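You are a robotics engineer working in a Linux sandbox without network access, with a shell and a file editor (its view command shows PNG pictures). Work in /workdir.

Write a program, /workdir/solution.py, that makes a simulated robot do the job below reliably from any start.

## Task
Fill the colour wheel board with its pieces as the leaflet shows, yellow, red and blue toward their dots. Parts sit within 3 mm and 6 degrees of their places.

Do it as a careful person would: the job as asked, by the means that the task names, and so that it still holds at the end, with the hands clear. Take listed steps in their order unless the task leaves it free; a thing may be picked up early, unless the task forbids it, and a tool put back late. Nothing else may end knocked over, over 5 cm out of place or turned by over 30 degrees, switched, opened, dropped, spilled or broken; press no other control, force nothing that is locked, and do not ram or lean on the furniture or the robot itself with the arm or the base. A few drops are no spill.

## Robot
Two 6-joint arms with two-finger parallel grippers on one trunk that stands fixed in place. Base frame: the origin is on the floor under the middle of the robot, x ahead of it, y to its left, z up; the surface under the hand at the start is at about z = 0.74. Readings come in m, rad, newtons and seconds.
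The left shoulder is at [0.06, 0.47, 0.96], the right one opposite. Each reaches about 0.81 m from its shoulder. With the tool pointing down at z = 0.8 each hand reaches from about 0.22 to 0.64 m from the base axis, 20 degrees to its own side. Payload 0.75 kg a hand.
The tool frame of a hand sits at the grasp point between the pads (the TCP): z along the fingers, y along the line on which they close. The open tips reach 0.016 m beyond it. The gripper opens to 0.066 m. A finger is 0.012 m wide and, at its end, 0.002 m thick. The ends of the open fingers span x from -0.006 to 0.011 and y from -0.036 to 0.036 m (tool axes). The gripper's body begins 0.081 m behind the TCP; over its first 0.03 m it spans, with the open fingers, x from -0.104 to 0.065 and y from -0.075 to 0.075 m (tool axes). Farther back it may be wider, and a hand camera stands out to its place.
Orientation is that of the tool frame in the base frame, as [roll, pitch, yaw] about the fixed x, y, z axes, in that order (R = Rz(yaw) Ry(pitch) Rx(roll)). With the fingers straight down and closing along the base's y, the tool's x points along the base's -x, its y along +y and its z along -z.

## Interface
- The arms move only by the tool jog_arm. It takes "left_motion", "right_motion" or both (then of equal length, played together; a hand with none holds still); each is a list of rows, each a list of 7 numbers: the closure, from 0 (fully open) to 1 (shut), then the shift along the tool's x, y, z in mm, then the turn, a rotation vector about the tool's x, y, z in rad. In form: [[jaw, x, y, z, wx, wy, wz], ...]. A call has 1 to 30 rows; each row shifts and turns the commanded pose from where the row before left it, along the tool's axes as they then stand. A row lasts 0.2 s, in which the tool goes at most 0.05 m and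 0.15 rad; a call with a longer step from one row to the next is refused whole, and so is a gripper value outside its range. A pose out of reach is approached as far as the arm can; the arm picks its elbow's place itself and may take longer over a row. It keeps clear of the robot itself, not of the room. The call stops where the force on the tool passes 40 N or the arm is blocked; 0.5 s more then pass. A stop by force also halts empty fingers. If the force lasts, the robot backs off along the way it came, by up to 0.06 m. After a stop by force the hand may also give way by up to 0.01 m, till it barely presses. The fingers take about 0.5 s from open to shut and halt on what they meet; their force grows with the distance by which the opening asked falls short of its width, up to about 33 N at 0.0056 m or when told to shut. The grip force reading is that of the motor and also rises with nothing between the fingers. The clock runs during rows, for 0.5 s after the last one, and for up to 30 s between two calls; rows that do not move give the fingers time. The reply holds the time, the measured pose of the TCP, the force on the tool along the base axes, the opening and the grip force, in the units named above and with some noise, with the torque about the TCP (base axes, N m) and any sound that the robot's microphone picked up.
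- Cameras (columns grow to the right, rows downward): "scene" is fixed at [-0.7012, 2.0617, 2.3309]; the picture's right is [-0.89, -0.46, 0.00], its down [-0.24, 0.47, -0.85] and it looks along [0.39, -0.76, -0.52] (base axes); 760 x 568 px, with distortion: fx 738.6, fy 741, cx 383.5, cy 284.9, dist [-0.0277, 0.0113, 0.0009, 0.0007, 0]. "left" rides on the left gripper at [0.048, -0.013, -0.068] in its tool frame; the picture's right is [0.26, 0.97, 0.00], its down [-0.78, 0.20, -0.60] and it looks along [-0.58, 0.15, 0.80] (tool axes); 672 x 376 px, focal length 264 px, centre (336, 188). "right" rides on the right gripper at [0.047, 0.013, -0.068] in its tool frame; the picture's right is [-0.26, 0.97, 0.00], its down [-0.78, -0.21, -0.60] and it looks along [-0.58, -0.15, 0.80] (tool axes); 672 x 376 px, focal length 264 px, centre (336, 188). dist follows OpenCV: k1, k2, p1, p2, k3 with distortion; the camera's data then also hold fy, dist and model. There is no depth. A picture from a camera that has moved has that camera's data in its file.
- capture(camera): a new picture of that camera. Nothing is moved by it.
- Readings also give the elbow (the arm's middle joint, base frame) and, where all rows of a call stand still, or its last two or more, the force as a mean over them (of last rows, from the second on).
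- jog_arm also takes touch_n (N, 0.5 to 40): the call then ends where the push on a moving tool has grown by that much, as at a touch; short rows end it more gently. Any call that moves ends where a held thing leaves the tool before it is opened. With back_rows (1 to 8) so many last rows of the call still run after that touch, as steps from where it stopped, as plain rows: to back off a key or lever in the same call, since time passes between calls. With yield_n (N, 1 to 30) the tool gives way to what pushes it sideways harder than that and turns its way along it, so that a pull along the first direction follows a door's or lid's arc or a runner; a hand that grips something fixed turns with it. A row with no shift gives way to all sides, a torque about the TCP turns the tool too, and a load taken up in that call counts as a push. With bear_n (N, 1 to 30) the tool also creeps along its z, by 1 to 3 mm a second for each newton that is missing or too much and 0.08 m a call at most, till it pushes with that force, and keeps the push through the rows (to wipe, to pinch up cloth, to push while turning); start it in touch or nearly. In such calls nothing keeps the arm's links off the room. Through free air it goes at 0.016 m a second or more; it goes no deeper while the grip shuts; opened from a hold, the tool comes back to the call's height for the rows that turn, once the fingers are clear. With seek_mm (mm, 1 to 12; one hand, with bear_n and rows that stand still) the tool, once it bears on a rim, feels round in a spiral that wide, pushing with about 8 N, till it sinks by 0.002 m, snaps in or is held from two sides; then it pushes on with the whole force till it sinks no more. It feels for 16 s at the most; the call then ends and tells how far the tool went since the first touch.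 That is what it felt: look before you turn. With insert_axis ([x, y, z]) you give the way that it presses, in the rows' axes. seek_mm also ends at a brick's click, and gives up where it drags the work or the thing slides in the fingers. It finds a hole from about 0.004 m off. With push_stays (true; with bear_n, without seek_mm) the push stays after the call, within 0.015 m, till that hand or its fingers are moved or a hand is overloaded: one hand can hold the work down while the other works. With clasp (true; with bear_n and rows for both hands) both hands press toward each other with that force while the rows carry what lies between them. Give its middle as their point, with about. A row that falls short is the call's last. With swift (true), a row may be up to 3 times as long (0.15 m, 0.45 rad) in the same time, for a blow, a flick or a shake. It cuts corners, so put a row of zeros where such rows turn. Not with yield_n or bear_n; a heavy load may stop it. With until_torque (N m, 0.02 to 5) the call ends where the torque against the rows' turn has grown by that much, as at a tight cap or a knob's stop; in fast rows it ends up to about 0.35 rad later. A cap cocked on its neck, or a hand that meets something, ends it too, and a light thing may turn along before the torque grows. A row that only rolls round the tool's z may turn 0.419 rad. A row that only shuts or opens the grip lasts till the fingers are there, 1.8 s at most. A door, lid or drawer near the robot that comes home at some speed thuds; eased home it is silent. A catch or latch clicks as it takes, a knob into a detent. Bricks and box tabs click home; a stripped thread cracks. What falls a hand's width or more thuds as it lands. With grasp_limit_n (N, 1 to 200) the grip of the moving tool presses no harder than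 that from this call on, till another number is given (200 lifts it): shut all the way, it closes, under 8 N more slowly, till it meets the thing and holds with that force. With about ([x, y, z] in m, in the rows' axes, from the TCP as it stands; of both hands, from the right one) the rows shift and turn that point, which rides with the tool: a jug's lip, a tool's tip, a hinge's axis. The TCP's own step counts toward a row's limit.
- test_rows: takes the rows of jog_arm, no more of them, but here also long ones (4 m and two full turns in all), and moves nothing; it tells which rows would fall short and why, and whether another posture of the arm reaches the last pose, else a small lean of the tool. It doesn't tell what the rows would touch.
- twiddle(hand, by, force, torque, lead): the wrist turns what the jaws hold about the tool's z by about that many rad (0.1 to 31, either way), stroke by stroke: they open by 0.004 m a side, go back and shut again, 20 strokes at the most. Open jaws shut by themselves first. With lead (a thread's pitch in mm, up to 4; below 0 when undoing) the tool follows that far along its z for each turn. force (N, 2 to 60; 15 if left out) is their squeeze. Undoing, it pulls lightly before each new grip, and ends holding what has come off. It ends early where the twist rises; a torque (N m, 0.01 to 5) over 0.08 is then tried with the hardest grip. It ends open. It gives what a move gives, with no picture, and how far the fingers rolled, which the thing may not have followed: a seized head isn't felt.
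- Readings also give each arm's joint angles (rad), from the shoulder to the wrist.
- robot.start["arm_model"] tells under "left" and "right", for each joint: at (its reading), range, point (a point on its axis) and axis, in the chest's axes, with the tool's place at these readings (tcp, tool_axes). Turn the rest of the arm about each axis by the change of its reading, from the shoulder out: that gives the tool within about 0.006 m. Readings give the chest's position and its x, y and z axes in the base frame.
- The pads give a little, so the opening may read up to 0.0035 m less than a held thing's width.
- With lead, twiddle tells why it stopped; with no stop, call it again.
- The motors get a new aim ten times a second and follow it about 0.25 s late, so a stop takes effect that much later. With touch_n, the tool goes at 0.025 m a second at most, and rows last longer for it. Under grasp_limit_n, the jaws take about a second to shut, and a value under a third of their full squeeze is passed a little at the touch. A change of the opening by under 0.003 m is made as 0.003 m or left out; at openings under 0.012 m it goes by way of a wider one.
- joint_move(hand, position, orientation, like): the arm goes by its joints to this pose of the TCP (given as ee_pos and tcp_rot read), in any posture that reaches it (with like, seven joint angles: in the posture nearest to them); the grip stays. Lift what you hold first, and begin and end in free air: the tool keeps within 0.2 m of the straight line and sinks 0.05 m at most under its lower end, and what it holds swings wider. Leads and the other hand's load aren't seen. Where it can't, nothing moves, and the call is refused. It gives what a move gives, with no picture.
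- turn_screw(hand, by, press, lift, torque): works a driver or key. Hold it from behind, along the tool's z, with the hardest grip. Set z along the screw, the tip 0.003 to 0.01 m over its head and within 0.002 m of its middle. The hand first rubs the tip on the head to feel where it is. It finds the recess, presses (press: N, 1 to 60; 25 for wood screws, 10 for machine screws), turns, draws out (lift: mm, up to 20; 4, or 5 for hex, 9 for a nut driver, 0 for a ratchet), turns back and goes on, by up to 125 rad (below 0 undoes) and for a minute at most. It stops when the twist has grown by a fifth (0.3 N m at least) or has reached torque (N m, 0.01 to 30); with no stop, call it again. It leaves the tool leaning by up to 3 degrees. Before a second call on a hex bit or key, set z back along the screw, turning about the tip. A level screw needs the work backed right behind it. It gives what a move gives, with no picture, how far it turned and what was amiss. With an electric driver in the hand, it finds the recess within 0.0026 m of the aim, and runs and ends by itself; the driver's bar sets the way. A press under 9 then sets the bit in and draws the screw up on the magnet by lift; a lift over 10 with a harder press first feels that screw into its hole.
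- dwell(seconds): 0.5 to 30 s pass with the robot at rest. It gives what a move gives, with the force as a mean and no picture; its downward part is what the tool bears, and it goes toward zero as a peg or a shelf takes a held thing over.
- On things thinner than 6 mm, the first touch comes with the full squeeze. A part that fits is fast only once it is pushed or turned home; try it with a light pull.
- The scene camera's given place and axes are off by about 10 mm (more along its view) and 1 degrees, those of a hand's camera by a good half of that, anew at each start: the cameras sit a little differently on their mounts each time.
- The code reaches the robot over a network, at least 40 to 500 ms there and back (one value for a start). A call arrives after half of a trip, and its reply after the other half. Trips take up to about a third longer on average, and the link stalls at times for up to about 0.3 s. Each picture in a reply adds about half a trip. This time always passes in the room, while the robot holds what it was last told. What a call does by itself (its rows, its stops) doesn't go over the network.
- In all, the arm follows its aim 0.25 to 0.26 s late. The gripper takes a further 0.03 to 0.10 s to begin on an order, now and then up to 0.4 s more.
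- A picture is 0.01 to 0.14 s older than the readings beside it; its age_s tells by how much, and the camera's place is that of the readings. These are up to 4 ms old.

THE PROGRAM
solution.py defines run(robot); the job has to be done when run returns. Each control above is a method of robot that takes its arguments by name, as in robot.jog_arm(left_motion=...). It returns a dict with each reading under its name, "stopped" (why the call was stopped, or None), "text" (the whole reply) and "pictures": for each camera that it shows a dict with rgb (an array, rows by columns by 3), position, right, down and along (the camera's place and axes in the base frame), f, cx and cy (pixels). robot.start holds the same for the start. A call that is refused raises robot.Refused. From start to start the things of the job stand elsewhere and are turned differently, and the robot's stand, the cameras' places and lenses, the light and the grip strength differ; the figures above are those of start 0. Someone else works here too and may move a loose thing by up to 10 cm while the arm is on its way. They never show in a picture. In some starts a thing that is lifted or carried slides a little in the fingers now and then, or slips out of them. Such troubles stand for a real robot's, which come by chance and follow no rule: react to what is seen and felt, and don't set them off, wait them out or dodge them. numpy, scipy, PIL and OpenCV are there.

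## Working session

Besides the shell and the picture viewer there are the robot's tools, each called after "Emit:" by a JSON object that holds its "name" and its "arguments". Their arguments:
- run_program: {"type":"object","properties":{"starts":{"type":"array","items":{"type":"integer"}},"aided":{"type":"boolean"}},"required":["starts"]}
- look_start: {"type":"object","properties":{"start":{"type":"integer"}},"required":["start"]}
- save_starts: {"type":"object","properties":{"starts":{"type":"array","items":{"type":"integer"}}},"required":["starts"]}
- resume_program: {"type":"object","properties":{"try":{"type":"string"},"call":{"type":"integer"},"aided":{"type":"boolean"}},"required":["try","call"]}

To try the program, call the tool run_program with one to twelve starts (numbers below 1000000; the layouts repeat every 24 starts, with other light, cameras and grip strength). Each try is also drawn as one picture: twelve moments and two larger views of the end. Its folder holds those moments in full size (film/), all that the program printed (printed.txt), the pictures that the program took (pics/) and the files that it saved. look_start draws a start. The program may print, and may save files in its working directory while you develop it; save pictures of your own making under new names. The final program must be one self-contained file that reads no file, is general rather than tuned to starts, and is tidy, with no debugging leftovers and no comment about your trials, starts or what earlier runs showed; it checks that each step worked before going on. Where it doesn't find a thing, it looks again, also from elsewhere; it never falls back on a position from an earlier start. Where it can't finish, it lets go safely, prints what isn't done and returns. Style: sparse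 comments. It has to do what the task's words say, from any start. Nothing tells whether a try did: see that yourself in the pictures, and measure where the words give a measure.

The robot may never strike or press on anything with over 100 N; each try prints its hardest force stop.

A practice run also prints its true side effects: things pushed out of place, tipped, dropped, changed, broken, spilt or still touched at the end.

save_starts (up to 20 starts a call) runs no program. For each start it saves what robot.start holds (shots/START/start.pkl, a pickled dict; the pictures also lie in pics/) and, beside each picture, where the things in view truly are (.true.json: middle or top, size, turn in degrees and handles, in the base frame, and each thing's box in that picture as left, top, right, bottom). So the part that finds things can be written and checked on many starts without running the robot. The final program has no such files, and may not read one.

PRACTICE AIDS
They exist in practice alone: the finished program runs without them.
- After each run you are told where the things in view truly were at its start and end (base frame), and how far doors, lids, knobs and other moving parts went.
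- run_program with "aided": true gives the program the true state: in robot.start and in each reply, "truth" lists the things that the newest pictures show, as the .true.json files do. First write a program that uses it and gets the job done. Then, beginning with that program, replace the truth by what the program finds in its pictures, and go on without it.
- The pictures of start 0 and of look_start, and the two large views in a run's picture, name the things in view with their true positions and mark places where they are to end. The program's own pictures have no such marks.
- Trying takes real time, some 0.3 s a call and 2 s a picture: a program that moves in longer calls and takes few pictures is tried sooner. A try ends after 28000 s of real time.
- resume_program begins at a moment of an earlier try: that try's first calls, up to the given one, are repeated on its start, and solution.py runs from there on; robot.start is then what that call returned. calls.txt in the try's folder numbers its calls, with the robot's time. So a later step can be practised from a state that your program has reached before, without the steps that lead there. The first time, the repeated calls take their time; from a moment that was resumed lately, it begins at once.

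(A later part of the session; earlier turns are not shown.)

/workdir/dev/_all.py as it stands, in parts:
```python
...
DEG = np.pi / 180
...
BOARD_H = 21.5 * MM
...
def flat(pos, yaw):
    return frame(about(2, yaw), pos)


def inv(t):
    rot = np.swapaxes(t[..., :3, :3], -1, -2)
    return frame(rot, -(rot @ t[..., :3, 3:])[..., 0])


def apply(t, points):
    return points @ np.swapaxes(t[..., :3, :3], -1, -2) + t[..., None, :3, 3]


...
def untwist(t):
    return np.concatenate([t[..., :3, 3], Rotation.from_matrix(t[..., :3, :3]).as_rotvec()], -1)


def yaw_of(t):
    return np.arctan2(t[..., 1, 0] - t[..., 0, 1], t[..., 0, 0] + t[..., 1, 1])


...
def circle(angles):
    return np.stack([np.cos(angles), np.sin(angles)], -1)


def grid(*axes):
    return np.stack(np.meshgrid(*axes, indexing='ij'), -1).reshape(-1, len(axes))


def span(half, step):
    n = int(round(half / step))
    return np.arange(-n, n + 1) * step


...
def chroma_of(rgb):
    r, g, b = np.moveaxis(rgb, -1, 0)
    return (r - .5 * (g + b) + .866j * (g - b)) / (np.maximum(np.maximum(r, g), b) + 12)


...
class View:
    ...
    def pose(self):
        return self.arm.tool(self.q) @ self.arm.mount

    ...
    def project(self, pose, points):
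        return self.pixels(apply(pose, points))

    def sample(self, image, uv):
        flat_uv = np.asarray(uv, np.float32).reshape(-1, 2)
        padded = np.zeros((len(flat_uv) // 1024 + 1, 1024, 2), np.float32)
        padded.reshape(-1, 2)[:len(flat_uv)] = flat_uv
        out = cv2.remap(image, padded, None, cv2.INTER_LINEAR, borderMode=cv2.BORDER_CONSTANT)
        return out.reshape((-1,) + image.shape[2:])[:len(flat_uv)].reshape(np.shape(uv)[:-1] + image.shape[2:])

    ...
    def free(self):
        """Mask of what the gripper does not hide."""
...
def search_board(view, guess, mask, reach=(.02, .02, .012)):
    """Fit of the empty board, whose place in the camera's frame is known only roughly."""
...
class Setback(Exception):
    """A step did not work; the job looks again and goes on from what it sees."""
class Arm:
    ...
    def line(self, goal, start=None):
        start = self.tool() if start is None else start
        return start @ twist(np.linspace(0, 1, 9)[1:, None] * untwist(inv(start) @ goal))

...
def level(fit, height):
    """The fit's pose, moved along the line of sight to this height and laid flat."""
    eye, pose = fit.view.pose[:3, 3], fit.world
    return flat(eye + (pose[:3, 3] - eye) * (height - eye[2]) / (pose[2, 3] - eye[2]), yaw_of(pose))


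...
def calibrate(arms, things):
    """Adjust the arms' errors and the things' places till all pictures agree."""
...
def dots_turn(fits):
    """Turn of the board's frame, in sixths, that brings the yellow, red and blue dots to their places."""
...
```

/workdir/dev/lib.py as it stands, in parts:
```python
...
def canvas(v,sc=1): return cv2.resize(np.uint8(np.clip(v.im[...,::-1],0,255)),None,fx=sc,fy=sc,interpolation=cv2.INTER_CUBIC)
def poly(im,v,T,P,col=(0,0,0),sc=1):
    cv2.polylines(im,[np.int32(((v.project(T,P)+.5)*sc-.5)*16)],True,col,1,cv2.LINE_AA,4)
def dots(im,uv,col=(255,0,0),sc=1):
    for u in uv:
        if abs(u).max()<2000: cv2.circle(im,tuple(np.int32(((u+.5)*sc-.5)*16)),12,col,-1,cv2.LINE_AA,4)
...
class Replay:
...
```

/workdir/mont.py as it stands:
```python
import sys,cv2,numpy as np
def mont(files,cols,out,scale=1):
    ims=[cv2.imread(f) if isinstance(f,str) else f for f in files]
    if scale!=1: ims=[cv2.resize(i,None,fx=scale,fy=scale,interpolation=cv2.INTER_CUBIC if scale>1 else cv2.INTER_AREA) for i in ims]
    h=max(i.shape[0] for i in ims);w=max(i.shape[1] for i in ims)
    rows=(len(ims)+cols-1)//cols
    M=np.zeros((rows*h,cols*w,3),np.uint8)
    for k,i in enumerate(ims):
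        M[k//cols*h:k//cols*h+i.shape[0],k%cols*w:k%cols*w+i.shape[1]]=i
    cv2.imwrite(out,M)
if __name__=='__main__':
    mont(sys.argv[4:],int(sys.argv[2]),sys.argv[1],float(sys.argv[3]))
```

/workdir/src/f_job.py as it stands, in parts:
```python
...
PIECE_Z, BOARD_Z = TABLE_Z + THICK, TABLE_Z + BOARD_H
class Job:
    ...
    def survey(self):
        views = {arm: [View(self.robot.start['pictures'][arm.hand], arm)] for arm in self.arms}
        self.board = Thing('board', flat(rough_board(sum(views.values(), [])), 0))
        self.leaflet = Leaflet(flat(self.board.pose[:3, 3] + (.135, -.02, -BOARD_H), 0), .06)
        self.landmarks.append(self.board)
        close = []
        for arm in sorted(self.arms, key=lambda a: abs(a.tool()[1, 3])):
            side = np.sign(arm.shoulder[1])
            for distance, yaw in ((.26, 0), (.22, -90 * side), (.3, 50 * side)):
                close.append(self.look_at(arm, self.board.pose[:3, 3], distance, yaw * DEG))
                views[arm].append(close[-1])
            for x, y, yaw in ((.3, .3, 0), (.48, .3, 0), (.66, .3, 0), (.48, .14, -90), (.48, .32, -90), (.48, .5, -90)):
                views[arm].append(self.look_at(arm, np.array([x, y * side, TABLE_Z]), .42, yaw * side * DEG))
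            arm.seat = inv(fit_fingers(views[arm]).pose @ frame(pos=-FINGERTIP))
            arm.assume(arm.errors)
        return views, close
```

View /workdir/v/a.png

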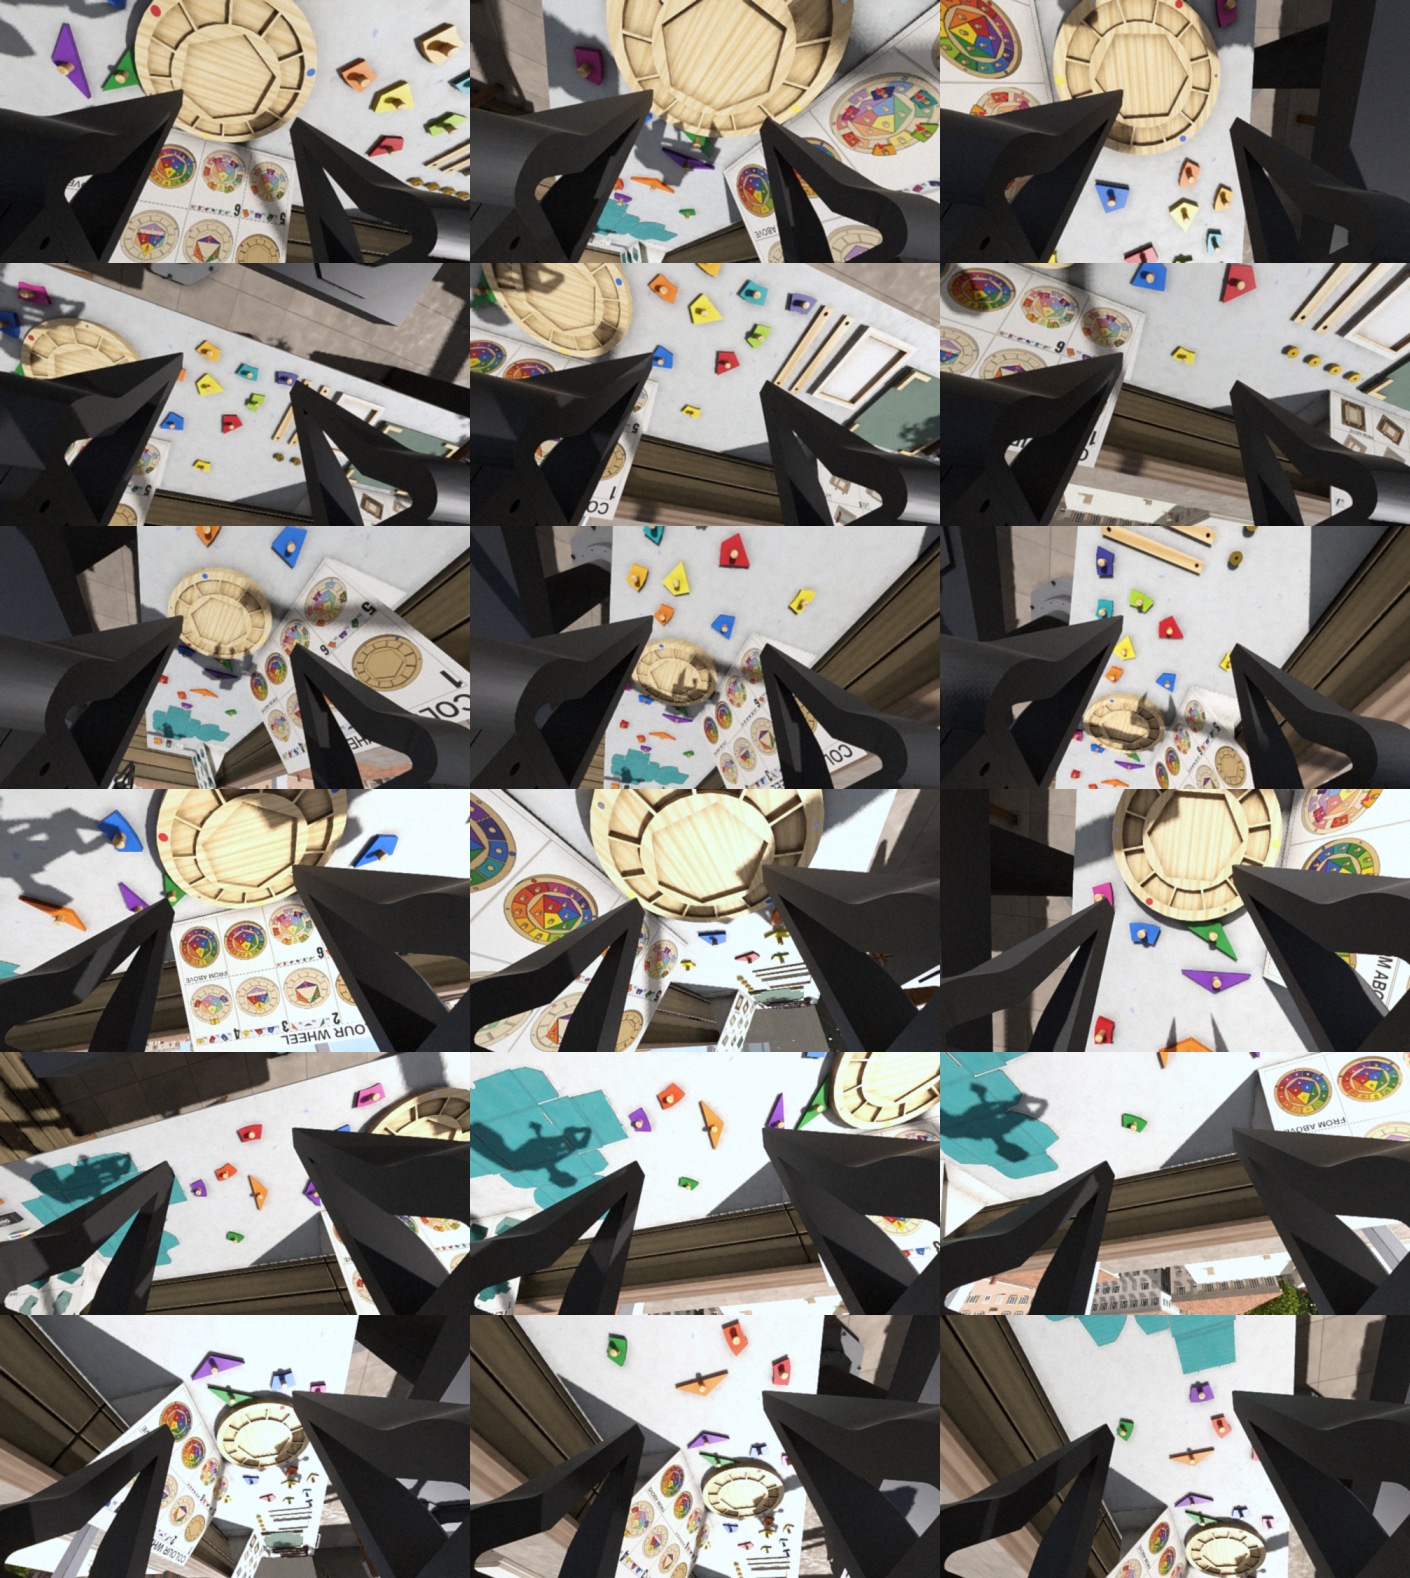

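```bash
cd /workdir && python3 - <<'E'
s=open('src/f_job.py').read()
s=s.replace("        return views, close\n","""        self.find_board(close + [v for arm in self.arms for v in views[arm] if v not in close])
        return views, close

    def find_board(self, views):
        board = self.board
        for view in views:
            known = sum(fit.view.arm is view.arm for fit in board.fits)
            reach = (.02, .02, .009) if known > 1 else (.045, .045, .021)
            turns = [0] if board.fits else np.arange(-20, 40, 10) * DEG
            guess = inv(view.pose) @ board.pose
            fits = [search_board(view, guess @ flat((0, 0, 0), a), view.free(), reach) for a in turns if norm(guess[:3, 3]) < .5]
            best = max(filter(None, fits), key=lambda f: f.support, default=None)
            if best and best.score > .55 and best.support > 120:
                board.pose = board.pose if board.fits else level(best, BOARD_Z)
                board.fits.append(best)
                calibrate(self.arms, self.landmarks)
        sixths = dots_turn(board.fits)
        if sixths is None:
            raise Setback('the board and its dots were not found')
        spin = flat((0, 0, 0), 60 * DEG * sixths)
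        board.pose = board.pose @ spin
        for fit in board.fits if sixths else []:
            fit.pose, both = fit.pose @ spin, np.kron(np.eye(2), spin[:3, :3])
            fit.information = both.T @ fit.information @ both
""")
open('src/f_job.py','w').write(s)
E
cat > dev/t8.py <<'E'
from lib import *
ims=[]
for run in sys.argv[1:]:
    t=time.time();f=Replay(run);j=Job(f);V,c=j.survey();b=j.board
    print(run,round(time.time()-t),b.pose[:3,3]*1000,yaw_of(b.pose)/DEG,len(b.fits))
    print(np.array([np.r_[x.score,x.count,untwist(inv(b.pose)@x.world)*(1e3,1e3,1e3,57,57,57)] for x in b.fits]).T.round(1)) if len(sys.argv)<4 else print(np.abs(np.array([untwist(inv(b.pose)@x.world)*(1e3,1e3,1e3,57,57,57) for x in b.fits])).max(0))
    for a in j.arms: print(a.offset*1000,a.flex[1:5]*1000,a.errors[15:18]*1000)
    pickle.dump((j.arms,V,c,b,f.truth),open(f'dev/s_{run}.pkl','wb')) if 0 else None
    lean=20*DEG;A,Bb=np.meshgrid(np.arange(.30,-.30,-.001),np.arange(.33,-.05,-.001))
    P=np.stack([.15+Bb*np.sin(lean),A,Bb*np.cos(lean)-.0215],-1);o=[]
    for v in [V[j.arms[0]][1],V[j.arms[0]][7],V[j.arms[1]][1]]:
        uv=v.project(inv(v.pose)@b.pose,P);im=np.uint8(np.clip(v.sample(v.im,uv)*v.sample(v.free(),uv)[...,None],0,255))[...,::-1].copy()
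        for y in(-.2,-.1,0,.1,.2): x=int((.3-y)/.001);cv2.line(im,(x,0),(x,400),(0,0,255),1)
        for z in(0,.1,.2,.3): x=int((.33-z)/.001);cv2.line(im,(0,x),(600,x),(0,0,255),1)
        ims.append(im)
mont(ims[:12],3,'v/a.png',.8)
E
python3 dev/t8.py 011_start{0,3,5,12,17,22}
```

```text
011_start0 10 [ 440.15 -100.57  761.5 ] 0.03960973052109577 11
[0.72 1.44 2.62 0.54 0.3  0.09]
[  6.6   -3.07   8.39 -22.42  16.74 -30.23] [-0.87  1.05  5.19  0.28] [-1.5   7.49 -2.12]
[  0.85  12.68 -10.89  -4.47  40.86  15.47] [15.36  1.73 14.25 -2.73] [-1.36  7.94  1.17]
011_start3 11 [500.74 -48.23 761.5 ] 0.3370808653168545 10
[0.46 0.58 0.66 0.28 0.25 0.16]
[ 26.28  -7.52   0.87 -61.06 -10.18 -20.94] [-10.03  -3.78  -0.28  -4.94] [ 5.6  11.43 -1.43]
[ -1.72  -1.29   1.55  19.11 -37.24 -57.56] [0.12 4.78 2.79 1.02] [-10.33  -0.68  -4.26]
011_start5 10 [494.9   47.93 761.5 ] -0.08030524189036564 10
[0.38 0.4  0.55 0.36 0.28 0.16]
[  9.41   4.46  -2.72 -31.35   4.79  -7.33] [ 11.45  -1.4  -13.07   2.75] [ 0.21 10.83 -0.58]
[  0.9   -4.43   5.03 -11.19   5.23  25.57] [-5.4  -2.35  7.42  4.78] [7.54 1.31 1.8 ]
011_start12 11 [495.47  59.48 761.5 ] 1.3053156004391766 10
[0.57 1.07 0.81 0.56 0.51 0.08]
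[ 37.17 -18.72  16.77 -33.25  26.32 -71.07] [-21.67  -3.7   -9.11   2.42] [-0.01 -6.17 -5.03]
[ 32.94   5.66  -2.74 -35.1  -57.04  -5.11] [-0.39  5.39 -7.53 18.78] [ 3.91 -1.66 -0.26]
011_start17 10 [439.38 101.56 761.5 ] 0.3263840232012433 11
[0.4  0.52 0.77 0.27 0.22 0.21]
[ 16.82 -16.21  21.42 -40.27  17.52  -1.53] [-17.74   9.08   0.6   18.32] [10.33  1.24 -0.07]
[  0.78   3.37   0.47   9.49  17.89 -14.05] [  4.13  -1.36  15.34 -20.86] [-0.38  8.5  -1.08]
011_start22 10 [394.43  52.47 761.5 ] 0.7883928477941752 10
[0.38 0.41 0.44 0.43 0.34 0.1 ]
[10.26  4.19 -2.39 12.33 37.23 26.65] [13.19 -1.63 -2.43 -8.92] [2.65 6.34 1.88]
[  42.49   15.75   -6.65 -104.64  -27.54  -54.54] [ 6.58  8.95  9.2  11.74] [-2.36  8.12 -3.96]
```

View /workdir/v/a.png

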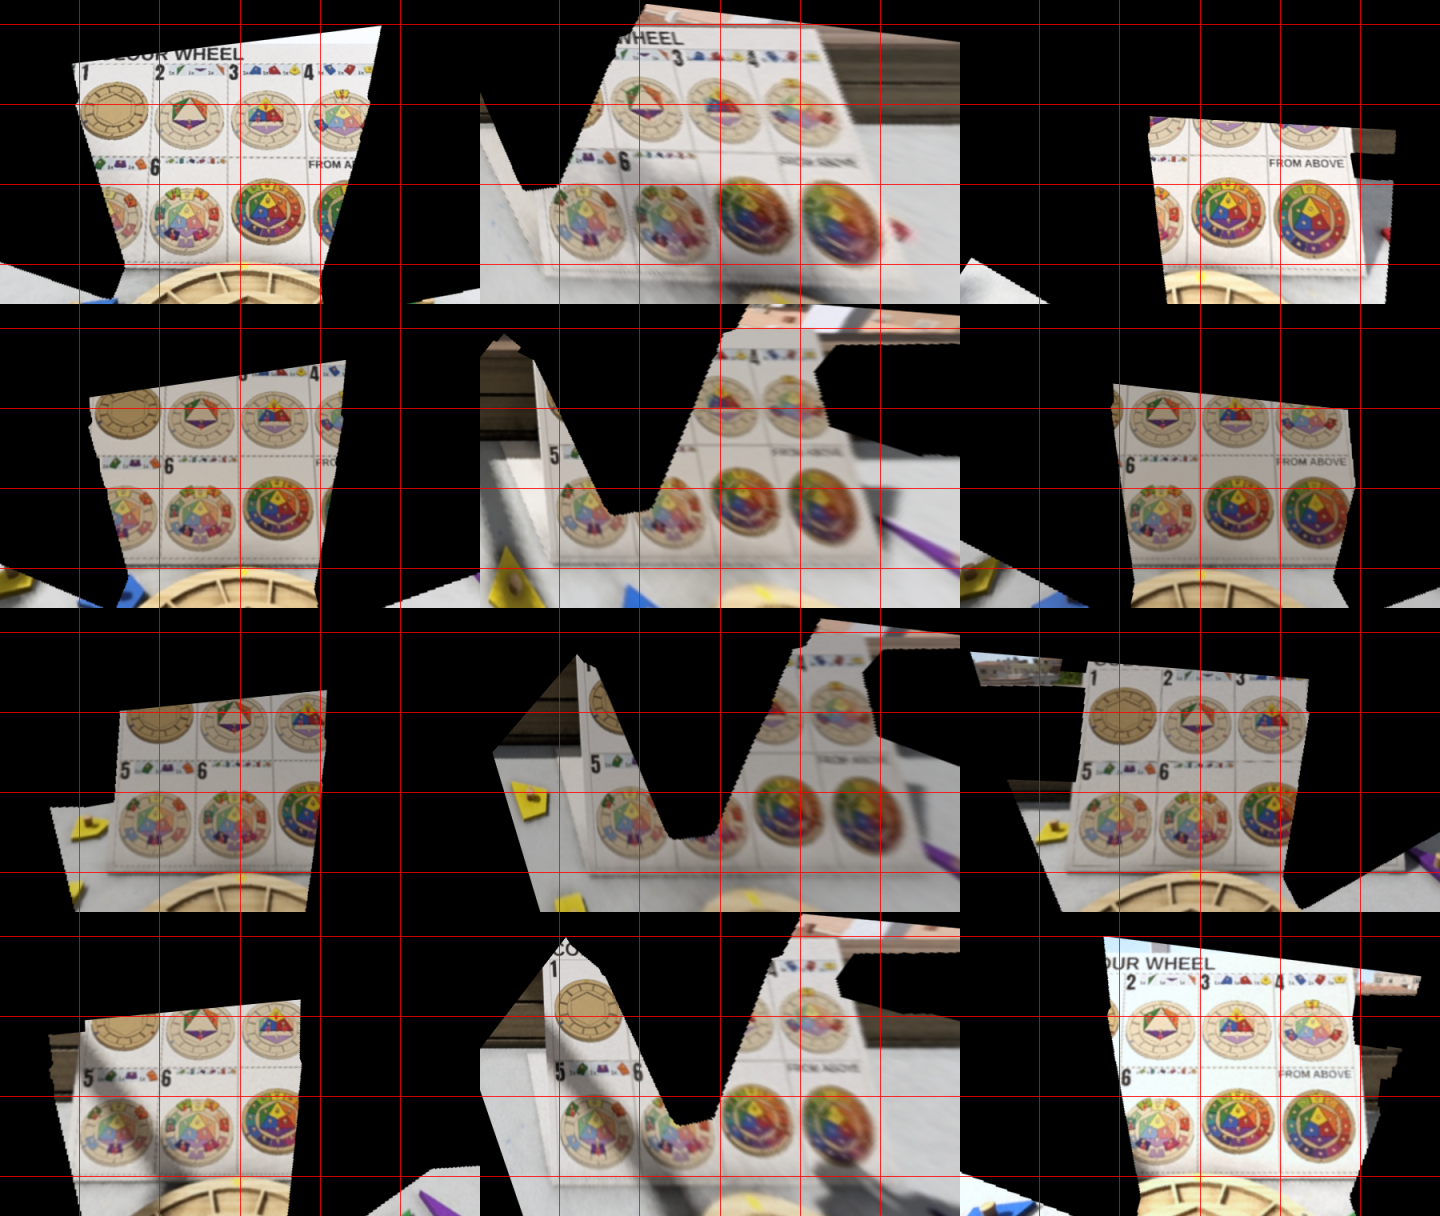

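```bash
cd /workdir && cat > dev/t9.py <<'E'
from lib import *
from scipy.optimize import minimize
D=[]
for run in sys.argv[1:]:
    f=Replay(run);j=Job(f);V,c=j.survey();vs=[v for a in V for v in V[a]]
    D.append((j.board.pose,[(v,inv(v.pose),cv2.GaussianBlur(np.float32(np.clip(abs(chroma_of(v.im))/.2,0,1)),(0,0),1),v.free()) for v in vs]))
ring=circle(np.arange(16)*22.5*DEG)
def pts(g,r):
    lean,pitch,lo,hi,R=g
    c=np.array([(pitch*(k-1.5),s) for k in range(4) for s in(lo,hi)]);p=(c[:,None]+ring*(R+r)).reshape(-1,2)
    return np.stack([p[:,1]*np.sin(lean),p[:,0],p[:,1]*np.cos(lean)],1)
def score(d,g,x):
    B,vs=d;T=flat(B[:3,3]+(x[0],x[1],-BOARD_H),x[2]);a,b=apply(T,pts(g,-.004)),apply(T,pts(g,.004));s=0;n=0
    for v,C,sat,free in vs:
        e=inv(C@T)[:3,3]
        if -e[0]*np.cos(g[0])+e[2]*np.sin(g[0])<.12: continue
        ua,ub=v.project(C,a),v.project(C,b);k=v.sample(free,ua)*v.sample(free,ub);s+=(k*(v.sample(sat,ua)-v.sample(sat,ub))).sum();n+=k.sum()
    return s/n
g=np.array([20*DEG,.097,.06,.19,.043]);X=[]
for d in D:
    G=grid(.15+span(.02,.005),-.02+span(.07,.005),span(.04,.04));X.append(G[np.argmax([score(d,g,x) for x in G])])
for it in range(4):
    X=[minimize(lambda x:-score(d,g,x),x,method='Nelder-Mead',options=dict(initial_simplex=x+np.r_[[[0,0,0]],np.diag([.003,.003,.02])],maxfev=80)).x for d,x in zip(D,X)]
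    r=minimize(lambda h:-sum(score(d,h[:5],x+(h[5],0,0)) for d,x in zip(D,X)),np.r_[g,0],method='Nelder-Mead',options=dict(initial_simplex=np.r_[g,0]+np.r_[np.zeros((1,6)),np.diag([.03,.002,.004,.004,.002,.003])],maxfev=200));g=r.x[:5];X=[x+(r.x[5],0,0) for x in X]
    print(g[0]/DEG,g[1:]*1000,r.fun/len(D))
print(np.array(X)*(1000,1000,57.3));ims=[]
for d,x in list(zip(D,X))[:3]:
    T=flat(d[0][:3,3]+(x[0],x[1],-BOARD_H),x[2])
    for k in(6,7,17):
        v,C,_,_=d[1][k];im=canvas(v);dots(im,v.project(C@T,pts(g,0)));L=.29
        poly(im,v,C@T,np.array([(0,.205,0),(L*np.sin(g[0]),.205,L*np.cos(g[0])),(L*np.sin(g[0]),-.205,L*np.cos(g[0])),(0,-.205,0)]),(0,0,255));poly(im,v,C@T,np.array([(0,.205,0),(.15,.205,0),(.15,-.205,0),(0,-.205,0)]),(0,255,0));ims.append(im)
mont(ims,3,'v/a.png',.75)
E
python3 dev/t9.py 011_start{0,3,5,12,17,22}
```

```text
28.455625051364553 [100.42  64.42 191.78  43.67] -0.3142263889312744
30.084331327304916 [101.09  65.4  194.14  43.98] -0.3938777844111125
30.08609015105417 [101.12  65.21 194.24  43.97] -0.3964407444000244
30.08766265955971 [101.12  65.22 194.24  43.97] -0.3965189456939697
[[133.15  16.48  -0.43]
 [150.07   0.71   0.95]
 [143.83 -44.93   0.76]
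 [137.99   5.75   1.99]
 [138.11  -0.77   2.51]
 [134.56   2.89   2.17]]
```

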